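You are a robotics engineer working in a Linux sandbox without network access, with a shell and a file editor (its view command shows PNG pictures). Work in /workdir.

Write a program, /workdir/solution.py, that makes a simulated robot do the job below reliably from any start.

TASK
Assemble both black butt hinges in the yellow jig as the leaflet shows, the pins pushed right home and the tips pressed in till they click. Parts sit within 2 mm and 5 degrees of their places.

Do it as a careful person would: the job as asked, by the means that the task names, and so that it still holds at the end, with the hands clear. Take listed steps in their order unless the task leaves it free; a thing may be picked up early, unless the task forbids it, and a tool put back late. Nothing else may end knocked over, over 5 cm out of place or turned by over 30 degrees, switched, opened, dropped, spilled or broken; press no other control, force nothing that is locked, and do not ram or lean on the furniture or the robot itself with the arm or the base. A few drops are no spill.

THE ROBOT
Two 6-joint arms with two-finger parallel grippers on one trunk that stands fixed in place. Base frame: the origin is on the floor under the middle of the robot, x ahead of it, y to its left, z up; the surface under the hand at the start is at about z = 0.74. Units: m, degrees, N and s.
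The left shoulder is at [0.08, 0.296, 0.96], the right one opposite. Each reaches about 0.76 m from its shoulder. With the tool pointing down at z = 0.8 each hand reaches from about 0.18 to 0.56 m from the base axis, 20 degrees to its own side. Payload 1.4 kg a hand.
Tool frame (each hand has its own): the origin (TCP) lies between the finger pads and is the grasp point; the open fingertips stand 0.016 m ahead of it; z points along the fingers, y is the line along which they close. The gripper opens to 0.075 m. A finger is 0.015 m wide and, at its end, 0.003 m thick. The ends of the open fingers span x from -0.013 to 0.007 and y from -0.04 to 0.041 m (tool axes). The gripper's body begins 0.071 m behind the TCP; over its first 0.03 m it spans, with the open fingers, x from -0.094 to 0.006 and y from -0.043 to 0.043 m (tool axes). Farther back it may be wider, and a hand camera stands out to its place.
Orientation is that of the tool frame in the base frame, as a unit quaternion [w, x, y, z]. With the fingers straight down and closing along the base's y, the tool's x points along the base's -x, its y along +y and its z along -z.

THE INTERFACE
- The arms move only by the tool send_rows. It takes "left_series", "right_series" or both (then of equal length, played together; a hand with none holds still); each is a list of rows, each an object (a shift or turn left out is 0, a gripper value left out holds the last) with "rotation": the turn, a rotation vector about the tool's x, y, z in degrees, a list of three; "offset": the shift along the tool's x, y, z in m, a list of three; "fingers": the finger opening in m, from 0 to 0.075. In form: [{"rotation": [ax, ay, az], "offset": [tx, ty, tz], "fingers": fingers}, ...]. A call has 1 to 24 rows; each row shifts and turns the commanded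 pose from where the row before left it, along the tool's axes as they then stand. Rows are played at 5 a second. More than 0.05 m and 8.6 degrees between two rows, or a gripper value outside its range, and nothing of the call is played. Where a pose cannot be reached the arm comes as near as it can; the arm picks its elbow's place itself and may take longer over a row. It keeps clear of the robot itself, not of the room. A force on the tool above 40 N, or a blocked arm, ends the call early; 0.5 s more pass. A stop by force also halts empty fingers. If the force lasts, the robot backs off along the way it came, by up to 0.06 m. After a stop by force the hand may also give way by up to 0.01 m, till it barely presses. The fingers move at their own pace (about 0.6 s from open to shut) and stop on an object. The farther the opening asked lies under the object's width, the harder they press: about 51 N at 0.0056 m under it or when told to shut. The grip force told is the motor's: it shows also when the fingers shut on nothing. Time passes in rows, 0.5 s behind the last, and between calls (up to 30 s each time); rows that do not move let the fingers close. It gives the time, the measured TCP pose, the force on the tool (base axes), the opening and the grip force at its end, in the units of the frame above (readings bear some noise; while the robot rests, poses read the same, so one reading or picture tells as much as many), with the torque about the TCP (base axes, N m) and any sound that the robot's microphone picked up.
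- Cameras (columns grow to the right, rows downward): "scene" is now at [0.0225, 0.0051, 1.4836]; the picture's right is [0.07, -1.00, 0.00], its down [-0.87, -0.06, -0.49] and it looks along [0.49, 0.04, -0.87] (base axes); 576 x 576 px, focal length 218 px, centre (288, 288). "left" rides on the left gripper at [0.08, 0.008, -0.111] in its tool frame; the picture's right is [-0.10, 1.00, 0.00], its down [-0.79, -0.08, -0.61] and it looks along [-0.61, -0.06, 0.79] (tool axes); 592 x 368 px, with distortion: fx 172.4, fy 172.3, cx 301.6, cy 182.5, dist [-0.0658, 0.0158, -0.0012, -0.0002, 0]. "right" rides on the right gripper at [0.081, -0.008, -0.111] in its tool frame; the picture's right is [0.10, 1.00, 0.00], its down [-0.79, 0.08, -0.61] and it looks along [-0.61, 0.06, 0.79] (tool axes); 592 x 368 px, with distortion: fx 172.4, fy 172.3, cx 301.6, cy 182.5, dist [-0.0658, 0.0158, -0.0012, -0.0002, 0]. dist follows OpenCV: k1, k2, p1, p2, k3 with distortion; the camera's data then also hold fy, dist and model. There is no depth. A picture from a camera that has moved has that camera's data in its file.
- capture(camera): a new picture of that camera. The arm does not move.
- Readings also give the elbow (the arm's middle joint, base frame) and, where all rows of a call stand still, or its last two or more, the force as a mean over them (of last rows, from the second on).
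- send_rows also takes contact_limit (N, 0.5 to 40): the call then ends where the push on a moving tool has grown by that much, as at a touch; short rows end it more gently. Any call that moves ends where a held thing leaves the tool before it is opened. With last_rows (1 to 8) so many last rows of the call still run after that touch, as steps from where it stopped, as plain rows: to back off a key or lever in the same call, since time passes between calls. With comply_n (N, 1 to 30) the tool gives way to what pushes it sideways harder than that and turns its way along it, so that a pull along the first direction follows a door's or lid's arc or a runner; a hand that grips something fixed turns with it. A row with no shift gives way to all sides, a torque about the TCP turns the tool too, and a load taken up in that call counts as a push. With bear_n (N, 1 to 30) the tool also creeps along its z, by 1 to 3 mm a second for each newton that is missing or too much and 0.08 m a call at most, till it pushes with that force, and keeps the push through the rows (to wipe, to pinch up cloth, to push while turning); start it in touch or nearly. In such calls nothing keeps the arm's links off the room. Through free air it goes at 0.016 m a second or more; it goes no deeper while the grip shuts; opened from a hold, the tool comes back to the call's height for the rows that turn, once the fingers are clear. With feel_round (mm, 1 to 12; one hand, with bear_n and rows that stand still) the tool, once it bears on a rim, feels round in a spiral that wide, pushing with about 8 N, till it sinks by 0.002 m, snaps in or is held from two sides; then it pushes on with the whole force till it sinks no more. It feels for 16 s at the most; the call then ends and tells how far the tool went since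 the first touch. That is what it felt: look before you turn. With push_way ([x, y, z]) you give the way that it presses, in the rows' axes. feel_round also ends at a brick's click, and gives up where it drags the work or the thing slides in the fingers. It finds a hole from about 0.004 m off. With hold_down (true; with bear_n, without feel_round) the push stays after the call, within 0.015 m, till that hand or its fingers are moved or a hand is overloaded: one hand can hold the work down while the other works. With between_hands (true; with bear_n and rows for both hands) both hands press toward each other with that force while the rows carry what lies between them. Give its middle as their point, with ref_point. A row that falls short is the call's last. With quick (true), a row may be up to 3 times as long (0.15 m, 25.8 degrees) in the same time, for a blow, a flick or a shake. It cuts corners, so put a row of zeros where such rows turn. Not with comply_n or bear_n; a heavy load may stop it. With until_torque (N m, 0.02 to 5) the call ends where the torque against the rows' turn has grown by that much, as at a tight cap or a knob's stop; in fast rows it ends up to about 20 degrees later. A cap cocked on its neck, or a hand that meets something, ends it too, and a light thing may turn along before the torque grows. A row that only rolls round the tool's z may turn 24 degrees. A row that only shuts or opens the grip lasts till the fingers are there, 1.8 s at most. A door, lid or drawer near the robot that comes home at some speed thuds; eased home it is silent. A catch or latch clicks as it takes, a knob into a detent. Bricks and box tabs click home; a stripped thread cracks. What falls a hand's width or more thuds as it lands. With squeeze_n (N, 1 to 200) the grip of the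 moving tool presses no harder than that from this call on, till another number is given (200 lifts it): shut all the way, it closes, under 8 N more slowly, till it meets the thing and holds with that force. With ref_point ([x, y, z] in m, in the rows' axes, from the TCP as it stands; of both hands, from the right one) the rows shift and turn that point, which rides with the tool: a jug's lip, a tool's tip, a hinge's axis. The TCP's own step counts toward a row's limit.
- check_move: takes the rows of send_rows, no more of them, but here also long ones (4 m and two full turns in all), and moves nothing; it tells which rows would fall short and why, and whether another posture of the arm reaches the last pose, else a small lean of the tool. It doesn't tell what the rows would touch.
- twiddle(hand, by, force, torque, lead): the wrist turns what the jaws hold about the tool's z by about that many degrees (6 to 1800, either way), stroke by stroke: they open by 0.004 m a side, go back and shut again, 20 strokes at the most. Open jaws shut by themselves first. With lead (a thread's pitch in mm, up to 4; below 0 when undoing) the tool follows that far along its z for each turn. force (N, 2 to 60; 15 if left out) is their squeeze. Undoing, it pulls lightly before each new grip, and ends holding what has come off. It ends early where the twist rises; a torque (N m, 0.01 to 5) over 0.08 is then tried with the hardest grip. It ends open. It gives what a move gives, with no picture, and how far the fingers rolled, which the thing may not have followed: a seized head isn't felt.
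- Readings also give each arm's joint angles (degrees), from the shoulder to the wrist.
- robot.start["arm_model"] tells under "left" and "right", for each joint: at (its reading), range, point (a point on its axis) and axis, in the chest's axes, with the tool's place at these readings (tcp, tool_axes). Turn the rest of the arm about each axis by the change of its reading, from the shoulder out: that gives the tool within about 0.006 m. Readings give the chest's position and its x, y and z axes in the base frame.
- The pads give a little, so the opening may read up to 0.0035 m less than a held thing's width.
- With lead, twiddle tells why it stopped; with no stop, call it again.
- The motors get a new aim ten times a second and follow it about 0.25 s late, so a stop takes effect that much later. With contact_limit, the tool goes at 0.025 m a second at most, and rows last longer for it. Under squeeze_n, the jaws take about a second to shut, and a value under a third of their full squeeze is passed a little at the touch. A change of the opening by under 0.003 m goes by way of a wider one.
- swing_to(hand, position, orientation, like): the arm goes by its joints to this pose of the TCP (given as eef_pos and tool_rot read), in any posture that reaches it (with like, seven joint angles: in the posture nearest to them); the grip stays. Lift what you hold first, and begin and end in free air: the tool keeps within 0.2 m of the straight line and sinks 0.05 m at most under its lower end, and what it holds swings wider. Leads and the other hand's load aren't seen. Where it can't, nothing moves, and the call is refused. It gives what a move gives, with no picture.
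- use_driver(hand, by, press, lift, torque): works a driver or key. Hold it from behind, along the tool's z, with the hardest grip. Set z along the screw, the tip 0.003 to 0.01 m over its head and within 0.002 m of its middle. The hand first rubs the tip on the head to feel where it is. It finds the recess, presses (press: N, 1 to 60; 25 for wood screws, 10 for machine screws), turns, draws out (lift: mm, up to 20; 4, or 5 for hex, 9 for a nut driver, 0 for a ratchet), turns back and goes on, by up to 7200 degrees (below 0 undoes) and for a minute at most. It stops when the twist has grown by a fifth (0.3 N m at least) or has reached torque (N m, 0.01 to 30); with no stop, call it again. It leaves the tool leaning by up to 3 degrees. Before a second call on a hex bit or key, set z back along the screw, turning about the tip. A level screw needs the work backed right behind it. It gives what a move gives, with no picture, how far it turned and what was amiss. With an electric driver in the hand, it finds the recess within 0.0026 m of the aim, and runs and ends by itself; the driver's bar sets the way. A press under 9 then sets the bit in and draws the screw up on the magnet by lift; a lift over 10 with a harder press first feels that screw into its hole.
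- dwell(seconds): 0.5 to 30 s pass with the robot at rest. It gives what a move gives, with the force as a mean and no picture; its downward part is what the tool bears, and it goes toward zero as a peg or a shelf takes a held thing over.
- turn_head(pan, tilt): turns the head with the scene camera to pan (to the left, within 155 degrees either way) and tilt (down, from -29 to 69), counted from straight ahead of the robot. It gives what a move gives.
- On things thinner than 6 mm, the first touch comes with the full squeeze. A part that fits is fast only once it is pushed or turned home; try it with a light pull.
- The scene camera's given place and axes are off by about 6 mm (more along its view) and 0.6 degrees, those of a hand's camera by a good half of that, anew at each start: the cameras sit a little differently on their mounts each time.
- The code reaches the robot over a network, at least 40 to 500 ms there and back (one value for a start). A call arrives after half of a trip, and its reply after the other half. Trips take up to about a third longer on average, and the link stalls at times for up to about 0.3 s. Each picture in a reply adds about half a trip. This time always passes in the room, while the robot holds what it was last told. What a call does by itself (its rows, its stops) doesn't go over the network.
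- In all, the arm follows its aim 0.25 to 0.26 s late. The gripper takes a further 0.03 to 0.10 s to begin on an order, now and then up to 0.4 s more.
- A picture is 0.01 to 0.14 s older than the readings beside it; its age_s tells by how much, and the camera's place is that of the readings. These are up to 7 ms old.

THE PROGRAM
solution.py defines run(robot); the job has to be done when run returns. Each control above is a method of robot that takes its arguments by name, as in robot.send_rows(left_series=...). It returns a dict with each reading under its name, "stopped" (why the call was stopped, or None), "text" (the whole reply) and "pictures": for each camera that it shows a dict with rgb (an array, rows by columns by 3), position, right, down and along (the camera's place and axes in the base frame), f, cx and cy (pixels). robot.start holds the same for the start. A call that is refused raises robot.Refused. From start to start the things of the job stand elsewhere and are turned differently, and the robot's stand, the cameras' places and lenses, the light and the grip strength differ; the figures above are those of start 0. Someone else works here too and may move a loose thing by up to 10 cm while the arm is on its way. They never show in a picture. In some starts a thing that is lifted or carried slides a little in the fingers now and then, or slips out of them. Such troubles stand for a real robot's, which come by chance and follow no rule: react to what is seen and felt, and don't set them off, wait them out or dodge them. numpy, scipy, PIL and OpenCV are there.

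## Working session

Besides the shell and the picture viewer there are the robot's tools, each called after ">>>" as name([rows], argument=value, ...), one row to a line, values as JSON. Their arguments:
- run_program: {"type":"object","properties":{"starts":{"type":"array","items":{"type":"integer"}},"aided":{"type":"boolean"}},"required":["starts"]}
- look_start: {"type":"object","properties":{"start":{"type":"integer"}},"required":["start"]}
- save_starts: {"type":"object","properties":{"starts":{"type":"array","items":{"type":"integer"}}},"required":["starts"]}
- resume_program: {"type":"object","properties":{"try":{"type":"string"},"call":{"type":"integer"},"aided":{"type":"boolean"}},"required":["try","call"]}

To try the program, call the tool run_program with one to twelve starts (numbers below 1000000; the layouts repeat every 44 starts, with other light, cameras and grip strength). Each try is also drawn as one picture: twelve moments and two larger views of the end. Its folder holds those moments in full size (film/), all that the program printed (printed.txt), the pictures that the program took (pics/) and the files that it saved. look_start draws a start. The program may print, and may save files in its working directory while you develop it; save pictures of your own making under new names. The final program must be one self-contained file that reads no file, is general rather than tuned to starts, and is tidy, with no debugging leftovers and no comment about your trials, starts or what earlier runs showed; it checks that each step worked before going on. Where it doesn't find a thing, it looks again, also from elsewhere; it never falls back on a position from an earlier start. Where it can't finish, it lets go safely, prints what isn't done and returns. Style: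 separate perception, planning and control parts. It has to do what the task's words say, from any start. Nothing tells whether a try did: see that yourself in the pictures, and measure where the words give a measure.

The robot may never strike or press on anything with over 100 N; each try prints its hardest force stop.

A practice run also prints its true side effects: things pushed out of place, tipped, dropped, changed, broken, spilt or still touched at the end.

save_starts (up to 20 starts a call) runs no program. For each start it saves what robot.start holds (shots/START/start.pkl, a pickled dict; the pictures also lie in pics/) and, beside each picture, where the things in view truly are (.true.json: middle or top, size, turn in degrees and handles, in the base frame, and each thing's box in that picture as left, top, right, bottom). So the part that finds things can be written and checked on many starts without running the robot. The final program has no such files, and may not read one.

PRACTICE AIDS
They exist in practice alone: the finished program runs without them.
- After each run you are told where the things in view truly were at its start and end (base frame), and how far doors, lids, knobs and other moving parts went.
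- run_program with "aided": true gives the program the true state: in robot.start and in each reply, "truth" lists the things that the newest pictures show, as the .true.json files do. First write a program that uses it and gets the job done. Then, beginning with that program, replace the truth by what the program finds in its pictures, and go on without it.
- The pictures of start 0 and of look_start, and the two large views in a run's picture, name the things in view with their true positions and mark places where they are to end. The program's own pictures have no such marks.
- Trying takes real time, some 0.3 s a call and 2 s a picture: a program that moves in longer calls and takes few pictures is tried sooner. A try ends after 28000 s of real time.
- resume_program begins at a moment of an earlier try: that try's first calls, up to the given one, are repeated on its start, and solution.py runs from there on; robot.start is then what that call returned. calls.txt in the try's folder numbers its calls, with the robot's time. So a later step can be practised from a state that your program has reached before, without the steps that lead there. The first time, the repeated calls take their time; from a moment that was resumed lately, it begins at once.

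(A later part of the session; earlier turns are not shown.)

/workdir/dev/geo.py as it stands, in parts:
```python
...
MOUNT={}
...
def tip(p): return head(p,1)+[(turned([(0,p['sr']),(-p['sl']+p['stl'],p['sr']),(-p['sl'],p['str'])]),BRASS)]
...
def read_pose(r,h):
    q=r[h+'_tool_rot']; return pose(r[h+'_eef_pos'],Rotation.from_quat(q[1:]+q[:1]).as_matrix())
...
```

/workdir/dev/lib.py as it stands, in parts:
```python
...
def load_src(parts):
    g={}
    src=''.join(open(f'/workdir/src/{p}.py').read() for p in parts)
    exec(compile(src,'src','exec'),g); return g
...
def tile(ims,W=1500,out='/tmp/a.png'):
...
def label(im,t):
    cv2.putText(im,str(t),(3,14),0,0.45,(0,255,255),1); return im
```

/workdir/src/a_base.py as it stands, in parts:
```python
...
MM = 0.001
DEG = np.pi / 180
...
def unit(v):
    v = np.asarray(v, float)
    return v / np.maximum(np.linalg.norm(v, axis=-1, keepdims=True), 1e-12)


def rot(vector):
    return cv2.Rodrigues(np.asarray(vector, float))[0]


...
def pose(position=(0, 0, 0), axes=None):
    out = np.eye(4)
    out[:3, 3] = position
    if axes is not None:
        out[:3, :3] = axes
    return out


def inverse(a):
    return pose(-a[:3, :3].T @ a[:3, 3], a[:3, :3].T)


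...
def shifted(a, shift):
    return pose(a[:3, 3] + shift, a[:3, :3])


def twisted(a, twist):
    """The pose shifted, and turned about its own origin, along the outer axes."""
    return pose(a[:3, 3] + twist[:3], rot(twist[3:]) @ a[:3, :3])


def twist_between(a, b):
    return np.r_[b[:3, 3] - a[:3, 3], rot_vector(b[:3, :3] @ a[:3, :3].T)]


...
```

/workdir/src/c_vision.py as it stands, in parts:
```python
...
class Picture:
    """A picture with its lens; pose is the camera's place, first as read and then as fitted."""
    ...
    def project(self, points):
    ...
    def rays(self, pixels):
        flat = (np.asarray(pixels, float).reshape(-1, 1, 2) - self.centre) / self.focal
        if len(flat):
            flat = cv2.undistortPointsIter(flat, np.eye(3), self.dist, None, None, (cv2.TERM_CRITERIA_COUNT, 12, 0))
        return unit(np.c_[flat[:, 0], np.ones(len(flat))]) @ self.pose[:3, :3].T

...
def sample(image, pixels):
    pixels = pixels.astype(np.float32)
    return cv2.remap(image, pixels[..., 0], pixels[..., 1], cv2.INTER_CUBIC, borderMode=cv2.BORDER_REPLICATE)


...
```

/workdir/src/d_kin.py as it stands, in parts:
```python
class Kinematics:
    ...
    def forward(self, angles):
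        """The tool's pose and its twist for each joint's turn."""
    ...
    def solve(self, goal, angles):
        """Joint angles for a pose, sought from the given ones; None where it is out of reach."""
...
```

View /tmp/a.png

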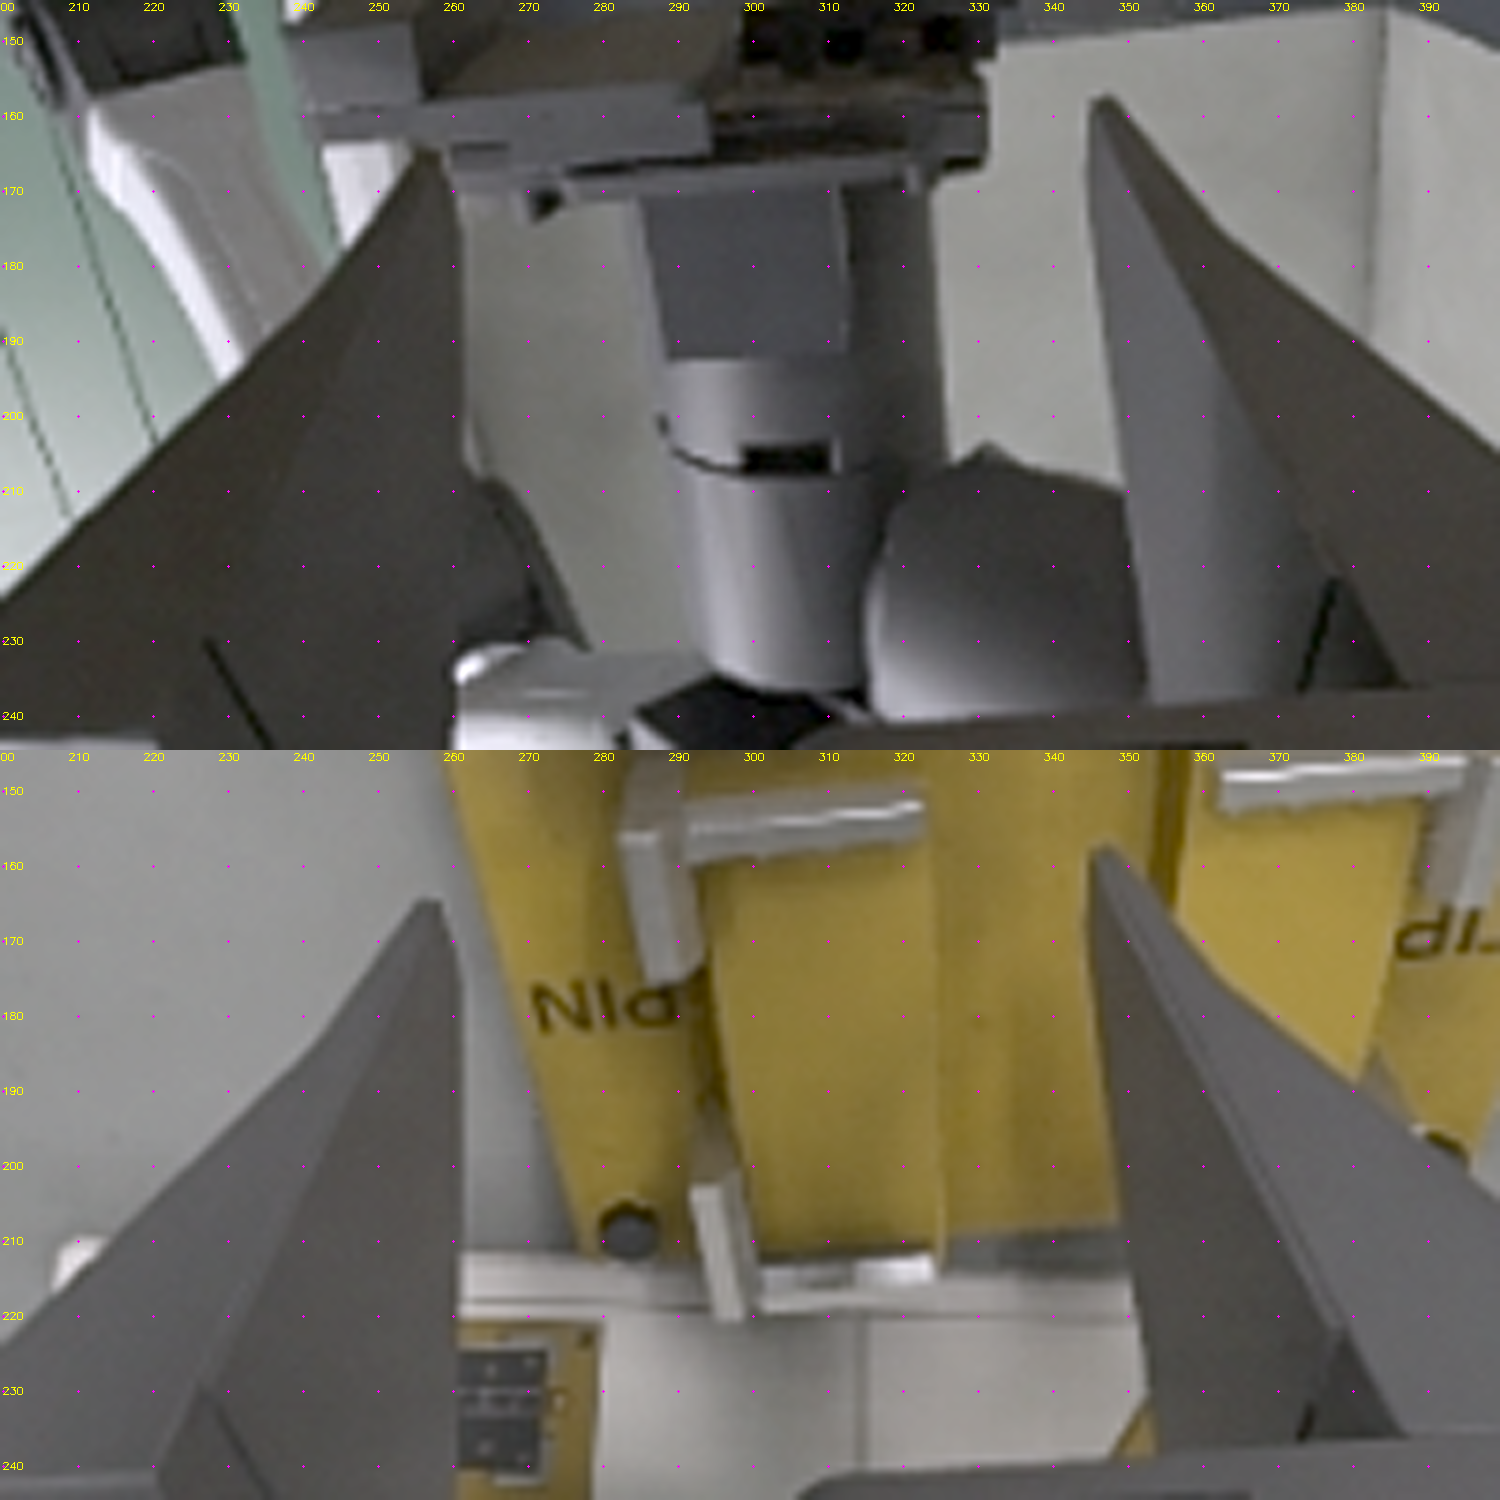

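```bash
cd /workdir; cat > dev/fingfit.py <<'E'
import sys; sys.path.insert(0,'/workdir/dev')
from geo import *
L=pickle.load(open('runs/007_start34/log.pkl','rb'))
groups={}
for n,r in L[1:]:
    h=list(r['pictures'])[0]
    if r[h+'_finger_gap']<0.01: continue
    groups.setdefault(('r',h),[]).append((Picture(r['pictures'][h]),r[h+'_finger_gap']))
mounts={'left':[],'right':[]}
for s in range(48):
    st=pickle.load(open(f'shots/{s}/start.pkl','rb'))
    for h in ('left','right'):
        p=Picture(st['pictures'][h]); groups[(s,h)]=[(p,st[h+'_finger_gap'])]
        mounts[h].append(inverse(read_pose(st,h))@p.pose)
for h in mounts:
    tw=np.array([twist_between(MOUNT[h],m) for m in mounts[h]])*U
    print(h,'given mount mean',tw.mean(0).round(2),'sd',tw.std(0).round(2))
# triangulate start values
pic=groups[('r','left')][0][0]; pic.pose=MOUNT['left']
def tri(a,b):
    ra,rb=pic.rays([a,b]); e=pic.pose[:3,3]
    ea=e.copy(); ea[1]*=-1; ra=ra*[1,-1,1]
    t=np.linalg.lstsq(np.c_[ra,-rb],e-ea,rcond=None)[0]
    return ((ea+ra*t[0]+e+rb*t[1])/2)*1000-[0,37.5,0]
for n,a,b in [('A',(260.5,235),(352.5,229)),('B',(260.8,173),(344.7,166)),('C',(258,164.6),(345.3,158)),('D',(255,164.3),(348,157.3)),('E',(240.5,184.5),(362.3,175.5)),('F',(200,224),(404,209))]:
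    print(n,tri(a,b).round(1))
pickle.dump({k:[(p.rgb.astype(np.float16),p.focal,p.centre,p.dist,g) for p,g in v] for k,v in groups.items()},open('/tmp/groups.pkl','wb'))
E
python3 dev/fingfit.py
```

```text
Traceback (most recent call last):
  File "/workdir/dev/fingfit.py", line 7, in <module>
    if r[h+'_finger_gap']<0.01: continue
       ~^^^^^^^^^^^^^^^^^
KeyError: 'left_finger_gap'
```

```bash
cd /workdir; python3 - <<'E'
import pickle
L=pickle.load(open('runs/007_start34/log.pkl','rb'))
for n,r in L[47:56]: print(n,list(r.keys()),list(r['pictures']),{k:v for k,v in list(r['pictures'].values())[0].items() if k!='rgb'} if n=='fing_0' else '')
print(L[48][1]['text'])
E
sed -i "s/if r\[h+'_finger_gap'\]<0.01: continue/if 'shut' in n or r.get(h+'_finger_gap',.075)<0.01: continue/; s/,r\[h+'_finger_gap'\]))/,r.get(h+'_finger_gap',.075)))/" dev/fingfit.py; python3 dev/fingfit.py
```

```text
pin_90_0 ['stopped', 'text', 't', 'left_eef_pos', 'left_tool_rot', 'left_force', 'left_torque', 'left_finger_gap', 'left_finger_force', 'left_joint angles', 'left_elbow', 'right_eef_pos', 'right_tool_rot', 'right_force', 'right_torque', 'right_finger_gap', 'right_finger_force', 'right_joint angles', 'right_elbow', 'chest position', 'chest axes', 'head pan, tilt', 'truth', 'pictures'] ['right'] 
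fing_0 ['stopped', 'text', 'taken', 'truth', 'pictures'] ['left'] {'position': array([0.3677, 0.2493, 0.8827]), 'right': array([ 0.9948, -0.0264,  0.0985]), 'down': array([-0.0807,  0.3858,  0.9191]), 'along': array([-0.0623, -0.9222,  0.3816]), 'f': 172.4, 'cx': 301.6, 'cy': 182.5, 'fy': 172.3, 'dist': array([-0.0658,  0.0158, -0.0012, -0.0002,  0.    ]), 'model': 'radial', 'age_s': 0.027}
fing_45 ['stopped', 'text', 'taken', 'truth', 'pictures'] ['left'] 
fing_90 ['stopped', 'text', 'taken', 'truth', 'pictures'] ['left'] 
fing_135 ['stopped', 'text', 'taken', 'truth', 'pictures'] ['left'] 
gap_left_0.06 ['stopped', 'text', 't', 'left_eef_pos', 'left_tool_rot', 'left_force', 'left_mean force', 'left_torque', 'left_finger_gap', 'left_finger_force', 'left_joint angles', 'left_elbow', 'right_eef_pos', 'right_tool_rot', 'right_force', 'right_mean force', 'right_torque', 'right_finger_gap', 'right_finger_force', 'right_joint angles', 'right_elbow', "left joints allow a turn about the tool's z of", "right joints allow a turn about the tool's z of", 'chest position', 'chest axes', 'head pan, tilt', 'truth', 'pictures'] ['left'] 
gap_right_0.06 ['stopped', 'text', 't', 'left_eef_pos', 'left_tool_rot', 'left_force', 'left_mean force', 'left_torque', 'left_finger_gap', 'left_finger_force', 'left_joint angles', 'left_elbow', 'right_eef_pos', 'right_tool_rot', 'right_force', 'right_mean force', 'right_torque', 'right_finger_gap', 'right_finger_force', 'right_joint angles', 'right_elbow', "left joints allow a turn about the tool's z of", "right joints allow a turn about the tool's z of", 'chest position', 'chest axes', 'head pan, tilt', 'truth', 'pictures'] ['right'] 
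gap_left_0.045 ['stopped', 'text', 't', 'left_eef_pos', 'left_tool_rot', 'left_force', 'left_mean force', 'left_torque', 'left_finger_gap', 'left_finger_force', 'left_joint angles', 'left_elbow', 'right_eef_pos', 'right_tool_rot', 'right_force', 'right_mean force', 'right_torque', 'right_finger_gap', 'right_finger_force', 'right_joint angles', 'right_elbow', "left joints allow a turn about the tool's z of", "right joints allow a turn about the tool's z of", 'chest position', 'chest axes', 'head pan, tilt', 'truth', 'pictures'] ['left'] 
gap_right_0.045 ['stopped', 'text', 't', 'left_eef_pos', 'left_tool_rot', 'left_force', 'left_mean force', 'left_torque', 'left_finger_gap', 'left_finger_force', 'left_joint angles', 'left_elbow', 'right_eef_pos', 'right_tool_rot', 'right_force', 'right_mean force', 'right_torque', 'right_finger_gap', 'right_finger_force', 'right_joint angles', 'right_elbow', "left joints allow a turn about the tool's z of", "right joints allow a turn about the tool's z of", 'chest position', 'chest axes', 'head pan, tilt', 'truth', 'pictures'] ['right'] 
taken
left given mount mean [ 0.39 -0.1   0.    0.   -0.02  0.01] sd [1.12 1.24 0.49 0.06 0.06 0.06]
right given mount mean [ 0.08  0.02 -0.01 -0.   -0.02 -0.01] sd [0.42 0.21 0.43 0.06 0.07 0.06]
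A [-40.1   1.2 -23.3]
B [-10.    2.6  25.9]
C [ 1.2  1.8 22.3]
D [ 3.4  3.4 19.6]
E [  7.6   5.9 -13.9]
F [ 14.9  14.2 -54.3]
```

```bash
cd /workdir; cat > dev/fingfit2.py <<'E'
import sys; sys.path.insert(0,'/workdir/dev')
from geo import *
G=pickle.load(open('/tmp/groups.pkl','rb'))
given={}
for s in range(48):
    st=pickle.load(open(f'shots/{s}/start.pkl','rb'))
    for h in ('left','right'):
        given[(s,h)]=inverse(read_pose(st,h))@Picture(st['pictures'][h]).pose
        t=twist_between(MOUNT[h],given[(s,h)])*U
        if np.abs(t[:3]).max()>0.6: print(s,h,t.round(2))
for h in ('left','right'): given[('r',h)]=given[(34,h)]
def mk(d):
    p=Picture.__new__(Picture); p.rgb=d[0].astype(np.float32); p.focal,p.centre,p.dist=d[1:4]; p.gap=d[4]; p.size=np.array(p.rgb.shape[1::-1]); return p
V=np.array([[-38,1.2,-20],[-4,0,16],[6,0,16],[6,2.8,16],[7.5,5.5,-13],[13,12.5,-48]],float)
SEG=[(0,1,16),(1,2,3),(2,3,2),(3,4,8),(4,5,12)]
W=[];D=[]
for a,b,n in SEG:
    for t in (np.arange(n)+.5)/n:
        w=np.zeros(6); w[a]=1-t; w[b]=t; W.append(w); d=np.zeros(6); d[a]=-1; d[b]=1; D.append(d)
W=np.array(W);D=np.array(D)
def pts(V,gap,M=W):
    P=M@V*MM; P[:,1]+=gap/2*M.sum(1); return np.r_[P,P*[1,-1,1]]
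def measure(p,V,reach):
    P=pts(V,p.gap); px=p.project(P); al=unit(p.project(P+1e-4*unit(pts(V,p.gap,D)))-px); ac=al[:,::-1]*[1,-1]
    off=np.arange(-reach-1,reach+1.01,.25)
    col=sum(sample(np.log(np.maximum(p.rgb,0)+10),px[:,None]+ac[:,None]*off[:,None]+k*al[:,None]) for k in (-.7,0,.7))/3
    g=np.linalg.norm(col[:,6:]-col[:,:-6],axis=2); o=off[3:-3]
    best=np.argmax(np.minimum(g,0.3+0.05*g)*np.exp(-.5*(o/reach)**2),1)
    col=sum(sample(p.rgb,(px+ac*o[best,None])[:,None]+ac[:,None]*np.arange(-2,2.1,.25)[:,None]+k*al[:,None]) for k in (-.7,0,.7))
    sl=np.linalg.norm(np.diff(col,axis=1),axis=2)**2+1e-9; f=np.arange(-2,2.1,.25)[1:]-.125
    r=o[best]+sl@f/sl.sum(1); w=np.clip((g[np.arange(len(g)),best]-0.08)/0.2,0,1)
    J=np.stack([np.sum((p.project(P+1e-5*a)-px)*ac,1) for a in np.eye(3)],1)/1e-5
    return r,w,J,P
pics={k:[mk(d) for d in v][:60] for k,v in G.items()}
cur={k:given[k].copy() for k in pics}
# coarse: image shift
for k,v in pics.items():
    best=None
    p=v[0]; p.pose=cur[k]
    gm=np.mean([np.minimum(np.linalg.norm(np.dstack([cv2.Sobel(np.log(np.maximum(q.rgb,0)+10),-1,*d)/8 for d in ((1,0),(0,1))]),axis=2),.1) for q in v if q.gap>.07],0).astype(np.float32)
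    gm=cv2.GaussianBlur(gm,(0,0),.8)
    S=np.array(list(itertools.product(np.arange(-7,7.1,1),repeat=3)))*MM
    sc=sample(gm,p.project(pts(V,.075)[None]-S[:,None])).sum(1)-0.3*(np.linalg.norm(S,axis=1)/.005)**2*0.3
    cur[k]=shifted(cur[k],S[np.argmax(sc)])
V0=V.copy()
for it,reach in enumerate([3,3,3,2,2,2,1.5,1.5,1.5]):
    N=18+6*len(pics); H=np.zeros((N,N)); b=np.zeros(N); res=[]
    for i,(k,v) in enumerate(pics.items()):
        idx=np.r_[np.arange(18),18+6*i+np.arange(6)]
        for p in v:
            p.pose=cur[k]; r,w,J,P=measure(p,V,reach); n=len(W)
            Jv=(np.r_[W,W][:,:,None]*(J*np.r_[np.ones((n,3)),np.tile([1,-1,1],(n,1))])[:,None]).reshape(-1,18)*MM
            Jc=-np.c_[J,np.cross(P-cur[k][:3,3],J)]
            A=np.c_[Jv,Jc]; s=.25*reach; w=w/(1+(r/s)**2)/s**2*(1 if len(v)==1 or p.gap<.07 else .2)
            H[np.ix_(idx,idx)]+=A.T@(A*w[:,None]); b[idx]+=A.T@(w*r); res.append(r[w>0])
        Pm=1/np.array([.003]*3+[.35*DEG]*3)**2; sl=slice(18+6*i,24+6*i)
        H[sl,sl]+=np.diag(Pm); b[sl]+=Pm*twist_between(cur[k],given[k])
    Pv=np.full((6,3),1/3.**2); Pv[0,2]=Pv[5,2]=100; Pv=Pv.ravel()
    H[:18,:18]+=np.diag(Pv); b[:18]+=Pv*(V0-V).ravel()
    d=np.linalg.solve(H,b); V=V+d[:18].reshape(6,3)
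    for i,k in enumerate(pics): cur[k]=twisted(cur[k],d[18+6*i:24+6*i])
    print(it,np.median(np.abs(np.concatenate(res))).round(3))
print(V.round(2)); print(np.sqrt(np.diag(np.linalg.inv(H))[:18]).reshape(6,3).round(2))
for h in ('left','right'):
    tw=np.array([twist_between(given[k],cur[k])*U for k in pics if k[1]==h]); print(h,tw.mean(0).round(2),tw.std(0).round(2))
    print('r',(twist_between(given[('r',h)],cur[('r',h)])*U).round(2),'34',(twist_between(given[(34,h)],cur[(34,h)])*U).round(2))
pickle.dump((V,cur),open('dev/fing.pkl','wb'))
ims=[]
for k in [(s,h) for s in range(0,48,8) for h in ('left','right')]:
    p=pics[k][0]; im=(255*(np.clip(p.rgb,0,255)/255.)**0.6).astype(np.uint8)[145:245,200:400,::-1]; sc=2.5
    im=cv2.resize(np.ascontiguousarray(im),None,fx=sc,fy=sc,interpolation=cv2.INTER_CUBIC)
    for q in p.project(pts(V,p.gap)): cv2.circle(im,tuple((((q-[200,145]+.5)*sc-.5)*16).astype(int)),8,(0,0,255),-1,cv2.LINE_AA,4)
    ims.append(label(im,k))
tile(ims)
E
time python3 dev/fingfit2.py
```

```text
0 left [ 2.21  0.06  0.16 -0.02  0.08 -0.07]
1 left [ 1.32 -1.14  0.   -0.   -0.07 -0.04]
2 left [-0.5   1.56 -0.15  0.09 -0.02  0.03]
3 left [-1.7   0.1   0.02  0.   -0.02  0.14]
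4 left [-1.6   0.64 -0.25 -0.03 -0.02 -0.  ]
5 left [ 1.35  0.9  -0.07 -0.06 -0.02  0.06]
6 left [-1.24 -1.37 -0.23 -0.04 -0.04  0.  ]
7 left [ 0.79  1.17  0.17 -0.    0.1   0.06]
8 left [-1.53  1.44  0.   -0.03 -0.07  0.09]
9 left [ 0.38  1.75 -0.05  0.06  0.03  0.03]
10 left [ 1.52 -0.69 -0.2   0.01 -0.17  0.05]
11 left [ 0.65 -1.69 -0.19  0.01  0.04  0.1 ]
12 left [ 0.1   1.24 -0.36  0.02 -0.04 -0.08]
13 left [ 1.32 -0.81 -0.22 -0.03  0.05  0.07]
14 left [ 1.5  -1.3  -0.06 -0.01 -0.11 -0.06]
15 left [-1.02 -0.77 -0.07 -0.09  0.06  0.06]
16 left [ 0.92 -0.84 -0.1  -0.03 -0.02  0.02]
16 right [-2.39  0.08  2.67 -0.1   0.02 -0.  ]
17 left [-0.97  0.89 -0.2  -0.09 -0.05 -0.04]
17 right [ 0.22 -0.67 -0.45 -0.14 -0.01  0.  ]
18 left [ 0.49 -1.07 -0.16  0.02 -0.01  0.06]
19 left [ 1.   -1.24 -0.16  0.08 -0.05  0.01]
20 left [ 2.21  0.14 -0.48 -0.01  0.1  -0.09]
21 left [ 1.42  1.24 -0.    0.09 -0.04  0.08]
22 left [-1.58 -1.39  0.02 -0.03  0.02  0.07]
23 left [-0.45 -1.59 -0.41 -0.07 -0.06 -0.01]
24 left [ 0.53  1.9  -0.19  0.05  0.06  0.  ]
25 left [ 1.29 -1.85 -0.05 -0.03 -0.   -0.  ]
26 left [ 0.38 -1.12  0.06  0.08 -0.04  0.06]
27 left [ 1.84 -1.14 -0.32 -0.05 -0.01 -0.07]
28 left [ 0.8  -1.66 -0.08 -0.08  0.02  0.07]
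29 left [-0.38 -1.69 -0.18 -0.06 -0.   -0.03]
30 left [ 0.42  1.37 -0.11  0.04 -0.03  0.01]
31 left [ 1.62  0.64  0.01 -0.01 -0.09 -0.  ]
32 left [ 1.25 -0.36 -0.03 -0.05 -0.    0.03]
33 left [ 1.11  1.03 -0.05  0.01 -0.1  -0.02]
34 left [ 1.69  1.03 -0.08  0.   -0.05 -0.06]
35 left [-1.89 -1.29  2.86  0.15 -0.07  0.06]
36 left [ 0.19 -1.72  1.06 -0.01  0.03 -0.07]
37 left [ 1.16  1.51 -0.    0.03  0.02 -0.11]
38 left [-0.07 -1.29 -0.2   0.03 -0.03 -0.04]
39 left [ 0.82  1.85 -0.18  0.12 -0.03  0.03]
40 left [ 0.04  1.99 -0.12  0.07  0.    0.01]
41 left [-1.2   0.07 -0.09  0.02 -0.1   0.04]
42 left [ 1.02 -1.46 -0.11  0.04 -0.07 -0.01]
43 left [ 1.67 -1.47  0.   -0.06 -0.03 -0.12]
44 left [ 1.18  0.02 -0.23 -0.06  0.01 -0.01]
45 left [-0.62 -0.34  0.78 -0.04  0.05 -0.01]
46 left [ 0.44  1.56  0.37  0.   -0.06  0.01]
47 left [-1.02  0.54 -0.02  0.07 -0.13  0.09]
0 0.496
1 0.201
2 0.135
3 0.12
4 0.111
5 0.109
6 0.107
7 0.104
8 0.103
[[-36.89   1.25 -20.  ]
 [ -6.29  -0.25  13.86]
 [  5.14   0.16  15.81]
 [  5.88   2.77  15.97]
 [  6.14   7.6  -11.69]
 [  6.57  22.33 -48.  ]]
[[0.49 0.06 0.1 ]
 [0.35 0.06 0.37]
 [0.37 0.1  0.46]
 [0.34 0.08 0.39]
 [0.32 0.07 0.35]
 [0.33 0.22 0.1 ]]
left [ 0.43  0.56 -0.41  0.1  -0.03 -0.01] [3.69 2.11 3.57 0.18 0.19 0.15]
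r [ 0.14 -1.03 -3.1   0.25  0.11 -0.21] 34 [ 0.22 -0.72 -2.89  0.34  0.01 -0.12]
right [-0.23 -0.09  0.37  0.02  0.03  0.04] [2.89 2.08 3.92 0.21 0.16 0.17]
r [ 0.47 -2.54  3.25  0.54  0.04  0.17] 34 [ 0.3  -2.78  3.35  0.5   0.03  0.09]
real	0m11.134s
user	0m10.634s
sys	0m0.926s
```

View /tmp/a.png

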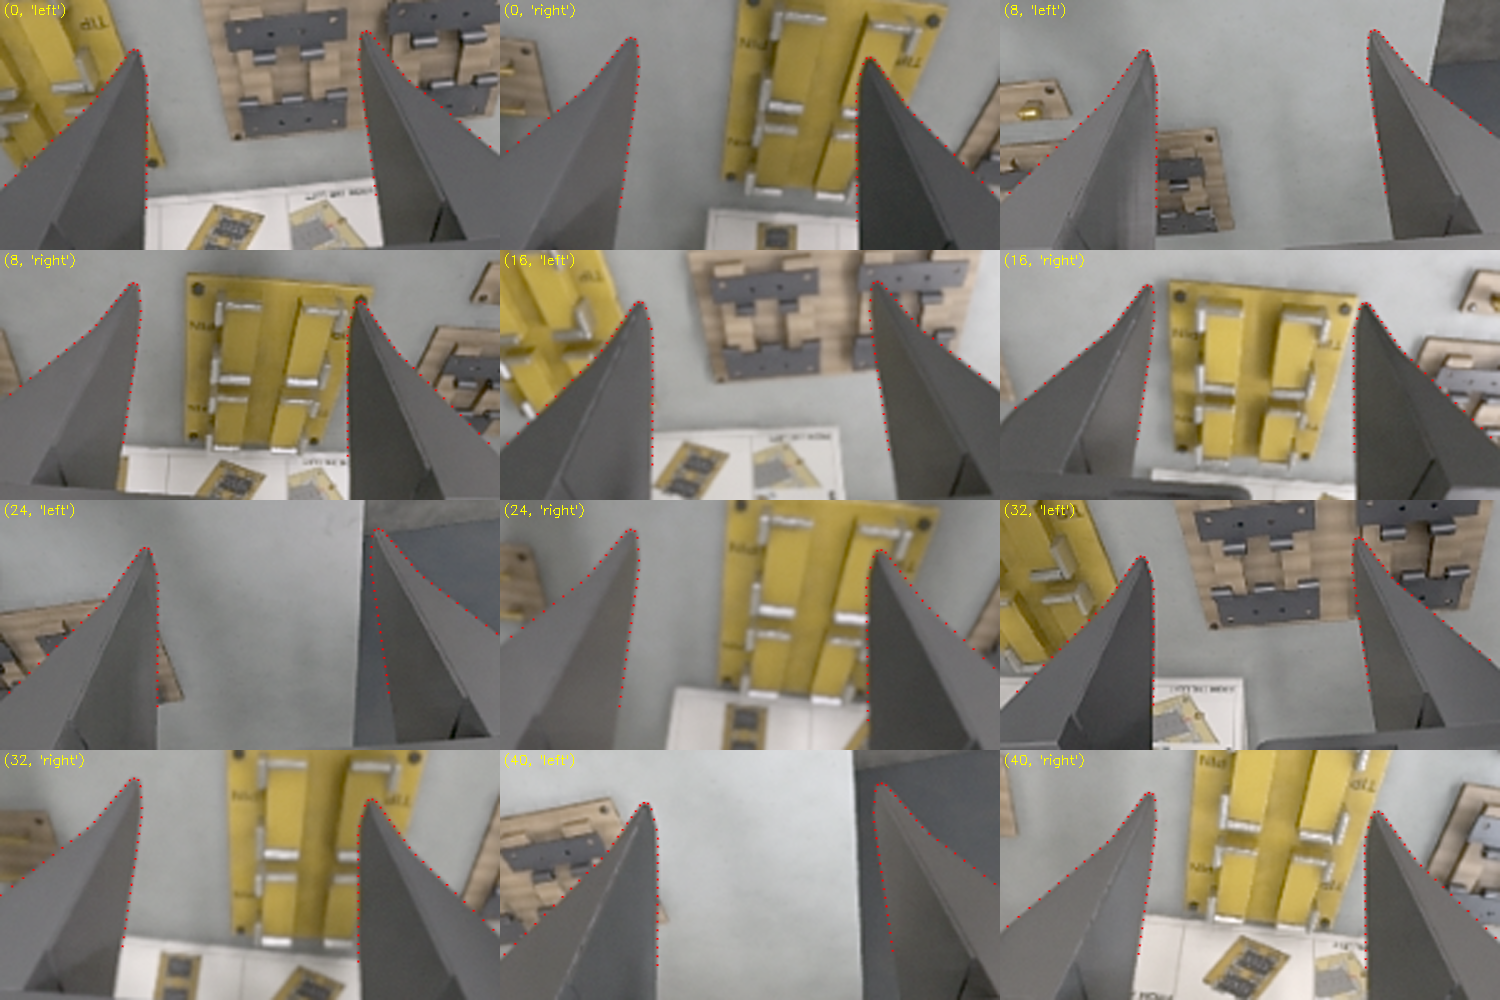

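```bash
cd /workdir
cat > /tmp/an.py <<'E'
import sys; sys.path.insert(0,'/workdir/dev')
from geo import *
K=load_src(['a_base','d_kin'])['Kinematics']
L=pickle.load(open('runs/008_start0/log.pkl','rb'))
st=pickle.load(open('shots/0/start.pkl','rb')); k=K(st,'left')
A=[];B=[]
for n,r,cmd in L:
    if 'left_joint angles' not in r or cmd is None: continue
    q=np.radians(np.delete(r['left_joint angles'],2)); T=read_pose(r,'left')
    qc=k.solve(cmd,q); qr=k.solve(T,q)
    if qc is None or qr is None: continue
    J=k.forward(qr)[1]; tau=J.T@np.r_[r['left_force'],r['left_torque']]
    A.append(qc-qr);B.append(tau)
    if len(A)%12==0: print(n,np.degrees(qc-qr).round(2),tau.round(2),r['left_force'],r.get('left_mean force'),(twist_between(k.forward(q)[0],T)*U).round(1))
A=np.array(A);B=np.array(B); print(len(A))
for j in range(6):
    p=np.polyfit(A[:,j],B[:,j],1); print(j,p.round(2),np.corrcoef(A[:,j],B[:,j])[0,1].round(2),np.degrees(A[:,j].std()).round(2),B[:,j].std().round(2))
E
python3 /tmp/an.py
```

```text
Traceback (most recent call last):
  File "/tmp/an.py", line 10, in <module>
    qc=k.solve(cmd,q); qr=k.solve(T,q)
  File "src", line 92, in solve
IndexError: too many indices for array: array is 1-dimensional, but 2 were indexed
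```

```bash
cd /workdir; cat runs/008_start0/solution.py | tail -40
```

```text
import numpy as np, pickle
from scipy.spatial.transform import Rotation as Rot
DOWN=np.array([[-1,0,0],[0,1,0],[0,0,-1.]])
def quat(R):
    x,y,z,w=Rot.from_matrix(R).as_quat(); return [float(w),float(x),float(y),float(z)]
def E(a,v): return Rot.from_euler(a,v,degrees=True).as_matrix()
LOG=[]
def run(robot):
    LOG.append(('start',robot.start,None))
    robot.swing_to(hand='right',position=[0.3,-0.35,0.95],orientation=quat(DOWN))
    R=E('y',-10)@E('x',-25)@E('z',-90)@DOWN
    robot.swing_to(hand='left',position=[0.5,0.06,0.90],orientation=quat(R))
    p=np.array([0.5,0.06,0.90])
    def step(d,name,pic=False,n=1,**kw):
        nonlocal p
        d=np.array(d,float)
        r=robot.send_rows(left_series=[{'offset':list(R.T@d/n)}]*n,**kw); p=p+d
        if pic: r={**r,'pictures':robot.capture(camera='left')['pictures']}
        LOG.append((name,r,p.copy()))
    step([0,0,-0.08],'down',True,8)
    for i in range(3): step([0,0,0],'zero')
    r=robot.dwell(seconds=3); LOG.append(('dwell',r,p.copy()))
    for ax in range(3):
        e=np.eye(3)[ax]*0.001
        for i in range(8): step(e,f'a{ax}+',i%4==3)
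        for i in range(16): step(-e,f'a{ax}-',i%2==1)
        for i in range(8): step(e,f'a{ax}+',i%2==1)
    for ax in range(3):
        e=np.eye(3)[ax]*0.001
        for s in (15,-15,-15,15):
            step(e*s,f'b{ax}',True,3)
    pickle.dump(LOG,open('log.pkl','wb'))
```

```bash
cd /workdir; sed -i 's/    qc=k.solve(cmd,q);/    cmd=pose(cmd,rot([0,-10*DEG,0])@rot([-25*DEG,0,0])@rot([0,0,-90*DEG])@np.diag([-1,1,-1.]))\n    qc=k.solve(cmd,q);/' /tmp/an.py; python3 /tmp/an.py
```

```text
a0+ [-0.02  0.18  0.3  -0.31 -0.09  0.08] [-0.29 -0.09 -0.23 -0.17  0.1  -0.01] [0.9, 0.1, 0.0] None [ 0.4 -0.2  0.1 -0.1  0.  -0. ]
a0- [ 0.3  -0.76  0.92 -0.96  0.1   0.44] [-0.27 -0.32 -0.24 -0.08  0.08 -0.02] [0.4, 0.4, 0.6] None [ 0.  -0.4  0.2 -0.1  0.1  0. ]
a0+ [ 0.05  0.29 -0.19  0.16  0.09  0.1 ] [-0.12 -0.01  0.11  0.11  0.02  0.04] [-0.3, 0.4, 0.2] None [ 0.2 -0.   0.3 -0.1 -0.  -0.1]
a1- [-0.08 -0.14 -0.33  0.06 -0.19  0.05] [-0.48  0.37  0.94  0.68  0.16  0.1 ] [-2.1, 2.2, 0.1] None [ 0.1  0.1 -0.3 -0.   0.1  0.1]
a1- [ 0.18  0.56 -0.4   0.15  0.27  0.19] [ 0.13  0.3   0.29  0.13 -0.05  0.02] [-0.5, 0.0, -0.5] None [ 0.1  0.4  0.2 -0.   0.1  0.1]
a2+ [-0.07 -0.35 -0.15  0.45 -0.09 -0.11] [-0.08  0.3   0.17  0.04  0.05 -0.01] [0.2, 0.1, -0.6] None [-0.3  0.1 -0.2  0.   0.   0. ]
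a2- [-0.06  0.16 -0.01 -0.19 -0.09 -0.09] [ 0.05 -0.05 -0.24 -0.18 -0.01  0.02] [0.7, -0.6, -0.1] None [ 0.1  0.  -0.1  0.   0.   0. ]
a2+ [ 0.03  0.22 -0.3   0.26 -0.08  0.05] [ 0.82 -0.01  0.09  0.07 -0.3   0.07] [-1.1, -1.3, 0.1] None [-0.3  0.2 -0.4  0.1  0.1 -0. ]
b1 [ 0.13  0.66 -0.83  0.39  0.23  0.17] [-0.15  0.3   0.82  0.6   0.07  0.06] [-2.1, 1.6, 0.1] None [ 0.2  0.1  0.5 -0.1  0.   0. ]
113
0 [-9.98  0.04] -0.09 0.14 0.27
1 [-4.19  0.05] -0.1 0.38 0.29
2 [-24.3    0.08] -0.34 0.39 0.48
3 [13.33  0.08] 0.25 0.36 0.34
4 [-0.77 -0.01] -0.02 0.13 0.1
5 [-3.1   0.02] -0.16 0.18 0.06
```

```bash
cd /workdir; cat > /tmp/reach.py <<'E'
import sys; sys.path.insert(0,'/workdir/dev')
from geo import *
K=load_src(['a_base','d_kin'])['Kinematics']
st=pickle.load(open('shots/0/start.pkl','rb')); k=K(st,'left')
DOWN=np.diag([-1,1,-1.])
def R(a,b): return rot([0,-a*DEG,0])@rot([-b*DEG,0,0])@rot([0,0,-90*DEG])@DOWN
def ik(tip,a,b):
    T=pose(tip,R(a,b))@pose([0,0,-0.016])
    az=np.arctan2(tip[1]-.3,tip[0]-.06)
    return k.solve(T,np.array([-az,0.6,1.2,1.0,1.57,1.2]))
def show(name,tip):
    print(name,np.round(tip,3))
    for b in (0,15,30,40):
        s=''
        for a in (-10,0,10,20,30,40):
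            q=ik(np.array(tip),a,b)
            s+='      ---      ' if q is None else ' e%3d w%3d r%4d'%tuple(np.degrees(q[[2,3,5]]))
        print('  b',b,s)
for dx,dy in [(0,0),(.05,-.1),(.05,-.15),(.1,0),(.1,-.1),(.1,-.15)]:
    show(f'2k far nest {dx,dy}',[.505+dx,.029+dy+.02,.767])
for dx,dy in [(-.05,.05),(.1,.05)]:
    show(f'tray far-left 3k {dx,dy}',[.4775+dx,.397+dy,.761])
show('tip near',[.265,.346,.757]); show('tip near r',[.265,.09,.757])
show('near nest near',[.335,-.121,.767])
show('pin far (mirror)',[.605,-(.079-.058),.765]); show('pin start (mirror)',[.335,.121+.16,.765]); show('pinrack (mirror)',[.579,.5,.758])
import json
lay=set()
for s in range(44):
    t=json.load(open(f'shots/{s}/pics/000_scene.true.json'))['things']
    p=[x['centre'] for x in t if 'pin' in x['name']]
    if len(p)==2: lay.add((round(min(q[0] for q in p)-.431,2),round(p[0][1]+.302,2),s))
import collections
d=collections.defaultdict(list)
for a,b,s in sorted(lay): d[(a,b)].append(s)
print(dict(d))
E
python3 /tmp/reach.py
```

```text
2k far nest (0, 0) [0.505 0.049 0.767]
  b 0       ---            ---       e 56 w 53 r -54 e 74 w 35 r -54 e 87 w 18 r -54 e 98 w  2 r -55
  b 15       ---       e 54 w 56 r -60 e 75 w 36 r -59 e 90 w 19 r -59 e102 w  2 r -60 e111 w-14 r -61
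  b 30  e 47 w 62 r -63 e 70 w 41 r -62 e 87 w 23 r -62 e100 w  6 r -63 e111 w-10 r -64 e120 w-27 r -66
  b 40  e 59 w 51 r -64 e 78 w 32 r -63 e 92 w 15 r -63 e104 w -1 r -64 e115 w-17 r -66 e122 w-34 r -68
2k far nest (0.05, -0.1) [ 0.555 -0.051  0.767]
  b 0       ---            ---            ---            ---            ---       e 50 w 28 r -51
  b 15       ---            ---            ---       e 38 w 44 r -53 e 61 w 22 r -55 e 75 w  4 r -57
  b 30       ---            ---       e 40 w 43 r -55 e 64 w 22 r -56 e 78 w  4 r -58 e 89 w-11 r -61
  b 40       ---            ---       e 56 w 28 r -55 e 73 w 10 r -57 e 85 w -5 r -59 e 94 w-21 r -63
2k far nest (0.05, -0.15) [ 0.555 -0.101  0.767]
  b 0       ---            ---            ---            ---            ---            ---      
  b 15       ---            ---            ---            ---       e 37 w 35 r -51 e 58 w 14 r -54
  b 30       ---            ---            ---       e 45 w 30 r -53 e 64 w 11 r -55 e 77 w -5 r -58
  b 40       ---            ---       e 36 w 36 r -51 e 60 w 15 r -53 e 74 w  0 r -56 e 84 w-15 r -60
2k far nest (0.1, 0) [0.605 0.049 0.767]
  b 0       ---            ---            ---            ---       e 50 w 35 r -60 e 68 w 14 r -62
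  b 15       ---            ---            ---       e 48 w 39 r -64 e 70 w 17 r -65 e 84 w -1 r -67
  b 30       ---            ---       e 35 w 50 r -67 e 63 w 25 r -67 e 80 w  6 r -68 e 92 w-12 r -70
  b 40       ---            ---       e 46 w 40 r -68 e 69 w 18 r -69 e 84 w  0 r -70 e 94 w-17 r -72
2k far nest (0.1, -0.1) [ 0.605 -0.051  0.767]
  b 0       ---            ---            ---            ---            ---            ---      
  b 15       ---            ---            ---            ---       e 32 w 37 r -58 e 57 w 13 r -60
  b 30       ---            ---            ---       e 31 w 38 r -59 e 59 w 15 r -61 e 73 w -3 r -63
  b 40       ---            ---            ---       e 48 w 24 r -59 e 67 w  4 r -62 e 79 w-11 r -65
2k far nest (0.1, -0.15) [ 0.605 -0.101  0.767]
  b 0       ---            ---            ---            ---            ---            ---      
  b 15       ---            ---            ---            ---            ---       e 26 w 29 r -57
  b 30       ---            ---            ---            ---       e 37 w 25 r -57 e 58 w  4 r -61
  b 40       ---            ---            ---            ---       e 52 w 11 r -58 e 66 w -6 r -62
tray far-left 3k (-0.05, 0.05) [0.428 0.447 0.761]
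  b 0       ---            ---       e116 w 23 r-106 e127 w  6 r-107 e138 w-11 r-107 e146 w-31 r-107
  b 15  e 80 w 64 r-110 e 95 w 49 r-113 e108 w 34 r-115 e120 w 19 r-117      ---            ---      
  b 30       ---            ---            ---            ---            ---            ---      
  b 40       ---            ---            ---            ---            ---            ---      
tray far-left 3k (0.1, 0.05) [0.578 0.447 0.761]
  b 0       ---       e 30 w 74 r-101 e 64 w 47 r-101 e 83 w 26 r-102 e 97 w  7 r-101 e109 w-12 r-101
  b 15       ---            ---       e 53 w 57 r-107 e 75 w 36 r-108 e 91 w 16 r-108 e104 w -2 r-107
  b 30       ---            ---       e 26 w 78 r-116 e 60 w 52 r-117      ---            ---      
  b 40       ---            ---            ---            ---            ---            ---      
tip near [0.265 0.346 0.757]
  b 0  e139 w 32 r -90 e150 w 20 r -90 e160 w  7 r -90 e170 w -7 r -90      ---            ---      
  b 15  e137 w 37 r-102 e147 w 26 r-104 e157 w 15 r-106 e166 w  2 r-109      ---            ---      
  b 30  e131 w 45 r-114      ---            ---            ---            ---            ---      
  b 40       ---            ---            ---            ---            ---            ---      
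tip near r [0.265 0.09  0.757]
  b 0  e111 w 41 r -43 e119 w 31 r -38 e126 w 22 r -34 e132 w 13 r -30 e137 w  4 r -27 e141 w -3 r -24
  b 15  e123 w 27 r -47 e132 w 16 r -43 e140 w  5 r -40 e147 w -5 r -38 e153 w-17 r -36 e157 w-31 r -36
  b 30  e134 w 14 r -51 e143 w  1 r -48 e152 w-11 r -46 e159 w-25 r -45 e165 w-42 r -45 e169 w-62 r -46
  b 40  e140 w  4 r -52 e149 w -9 r -51 e158 w-23 r -50 e165 w-40 r -49 e171 w-61 r -50 e174 w-87 r -52
near nest near [ 0.335 -0.121  0.767]
  b 0       ---            ---       e 40 w 64 r -27 e 55 w 52 r -25 e 64 w 42 r -24 e 71 w 33 r -23
  b 15  e 47 w 59 r -34 e 63 w 46 r -32 e 75 w 34 r -31 e 84 w 24 r -31 e 91 w 14 r -32 e 97 w  3 r -34
  b 30  e 77 w 31 r -32 e 87 w 20 r -32 e 96 w 10 r -33 e104 w  0 r -35 e110 w-10 r -38 e114 w-22 r -42
  b 40  e 91 w 14 r -30 e100 w  4 r -31 e107 w -5 r -34 e113 w-15 r -37 e119 w-26 r -41 e123 w-37 r -45
pin far (mirror) [ 0.605 -0.021  0.765]
  b 0       ---            ---            ---            ---            ---       e 40 w 30 r -56
  b 15       ---            ---            ---            ---       e 49 w 28 r -60 e 67 w  7 r -62
  b 30       ---            ---            ---       e 46 w 32 r -61 e 67 w 11 r -63 e 80 w -7 r -65
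  b 40       ---            ---       e 21 w 49 r -60 e 57 w 21 r -62 e 73 w  2 r -64 e 84 w-14 r -67
pin start (mirror) [0.335 0.281 0.765]
  b 0  e119 w 41 r -78 e130 w 28 r -77 e141 w 14 r -75 e152 w -1 r -74 e162 w-19 r -73 e170 w-44 r -72
  b 15  e121 w 41 r -87 e132 w 28 r -86 e143 w 14 r -86 e154 w -1 r -86 e165 w-21 r -85 e174 w-49 r -85
  b 30  e119 w 44 r -97 e131 w 32 r -98 e141 w 18 r -99 e152 w  3 r-100 e162 w-15 r-100 e171 w-39 r-101
  b 40  e117 w 49 r-104 e128 w 37 r-107 e138 w 24 r-109 e147 w 11 r-111 e156 w -4 r-113 e164 w-24 r-115
pinrack (mirror) [0.579 0.5   0.758]
  b 0       ---            ---       e 55 w 51 r-107 e 76 w 30 r-107 e 91 w 10 r-107 e103 w -8 r-106
  b 15       ---            ---       e 35 w 68 r-113 e 64 w 43 r-114 e 82 w 23 r-114      ---      
  b 30       ---            ---            ---            ---            ---            ---      
  b 40       ---            ---            ---            ---            ---            ---      
{(-0.05, -0.15): [39], (-0.05, -0.1): [12, 35], (-0.05, 0.0): [34], (-0.05, 0.05): [37], (0.0, -0.15): [40], (0.0, -0.1): [1, 14, 36, 43], (0.0, -0.05): [11, 15, 18, 20, 21, 32], (0.0, 0.0): [0, 2, 3, 19, 27, 30], (0.0, 0.05): [4, 22, 28], (0.05, -0.1): [10, 24], (0.05, -0.05): [16], (0.05, 0.0): [6, 8], (0.1, -0.15): [17], (0.1, -0.1): [25, 29, 38, 41, 42], (0.1, -0.05): [13, 23], (0.1, 0.0): [5, 7, 26, 31, 33], (0.1, 0.05): [9]}
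```

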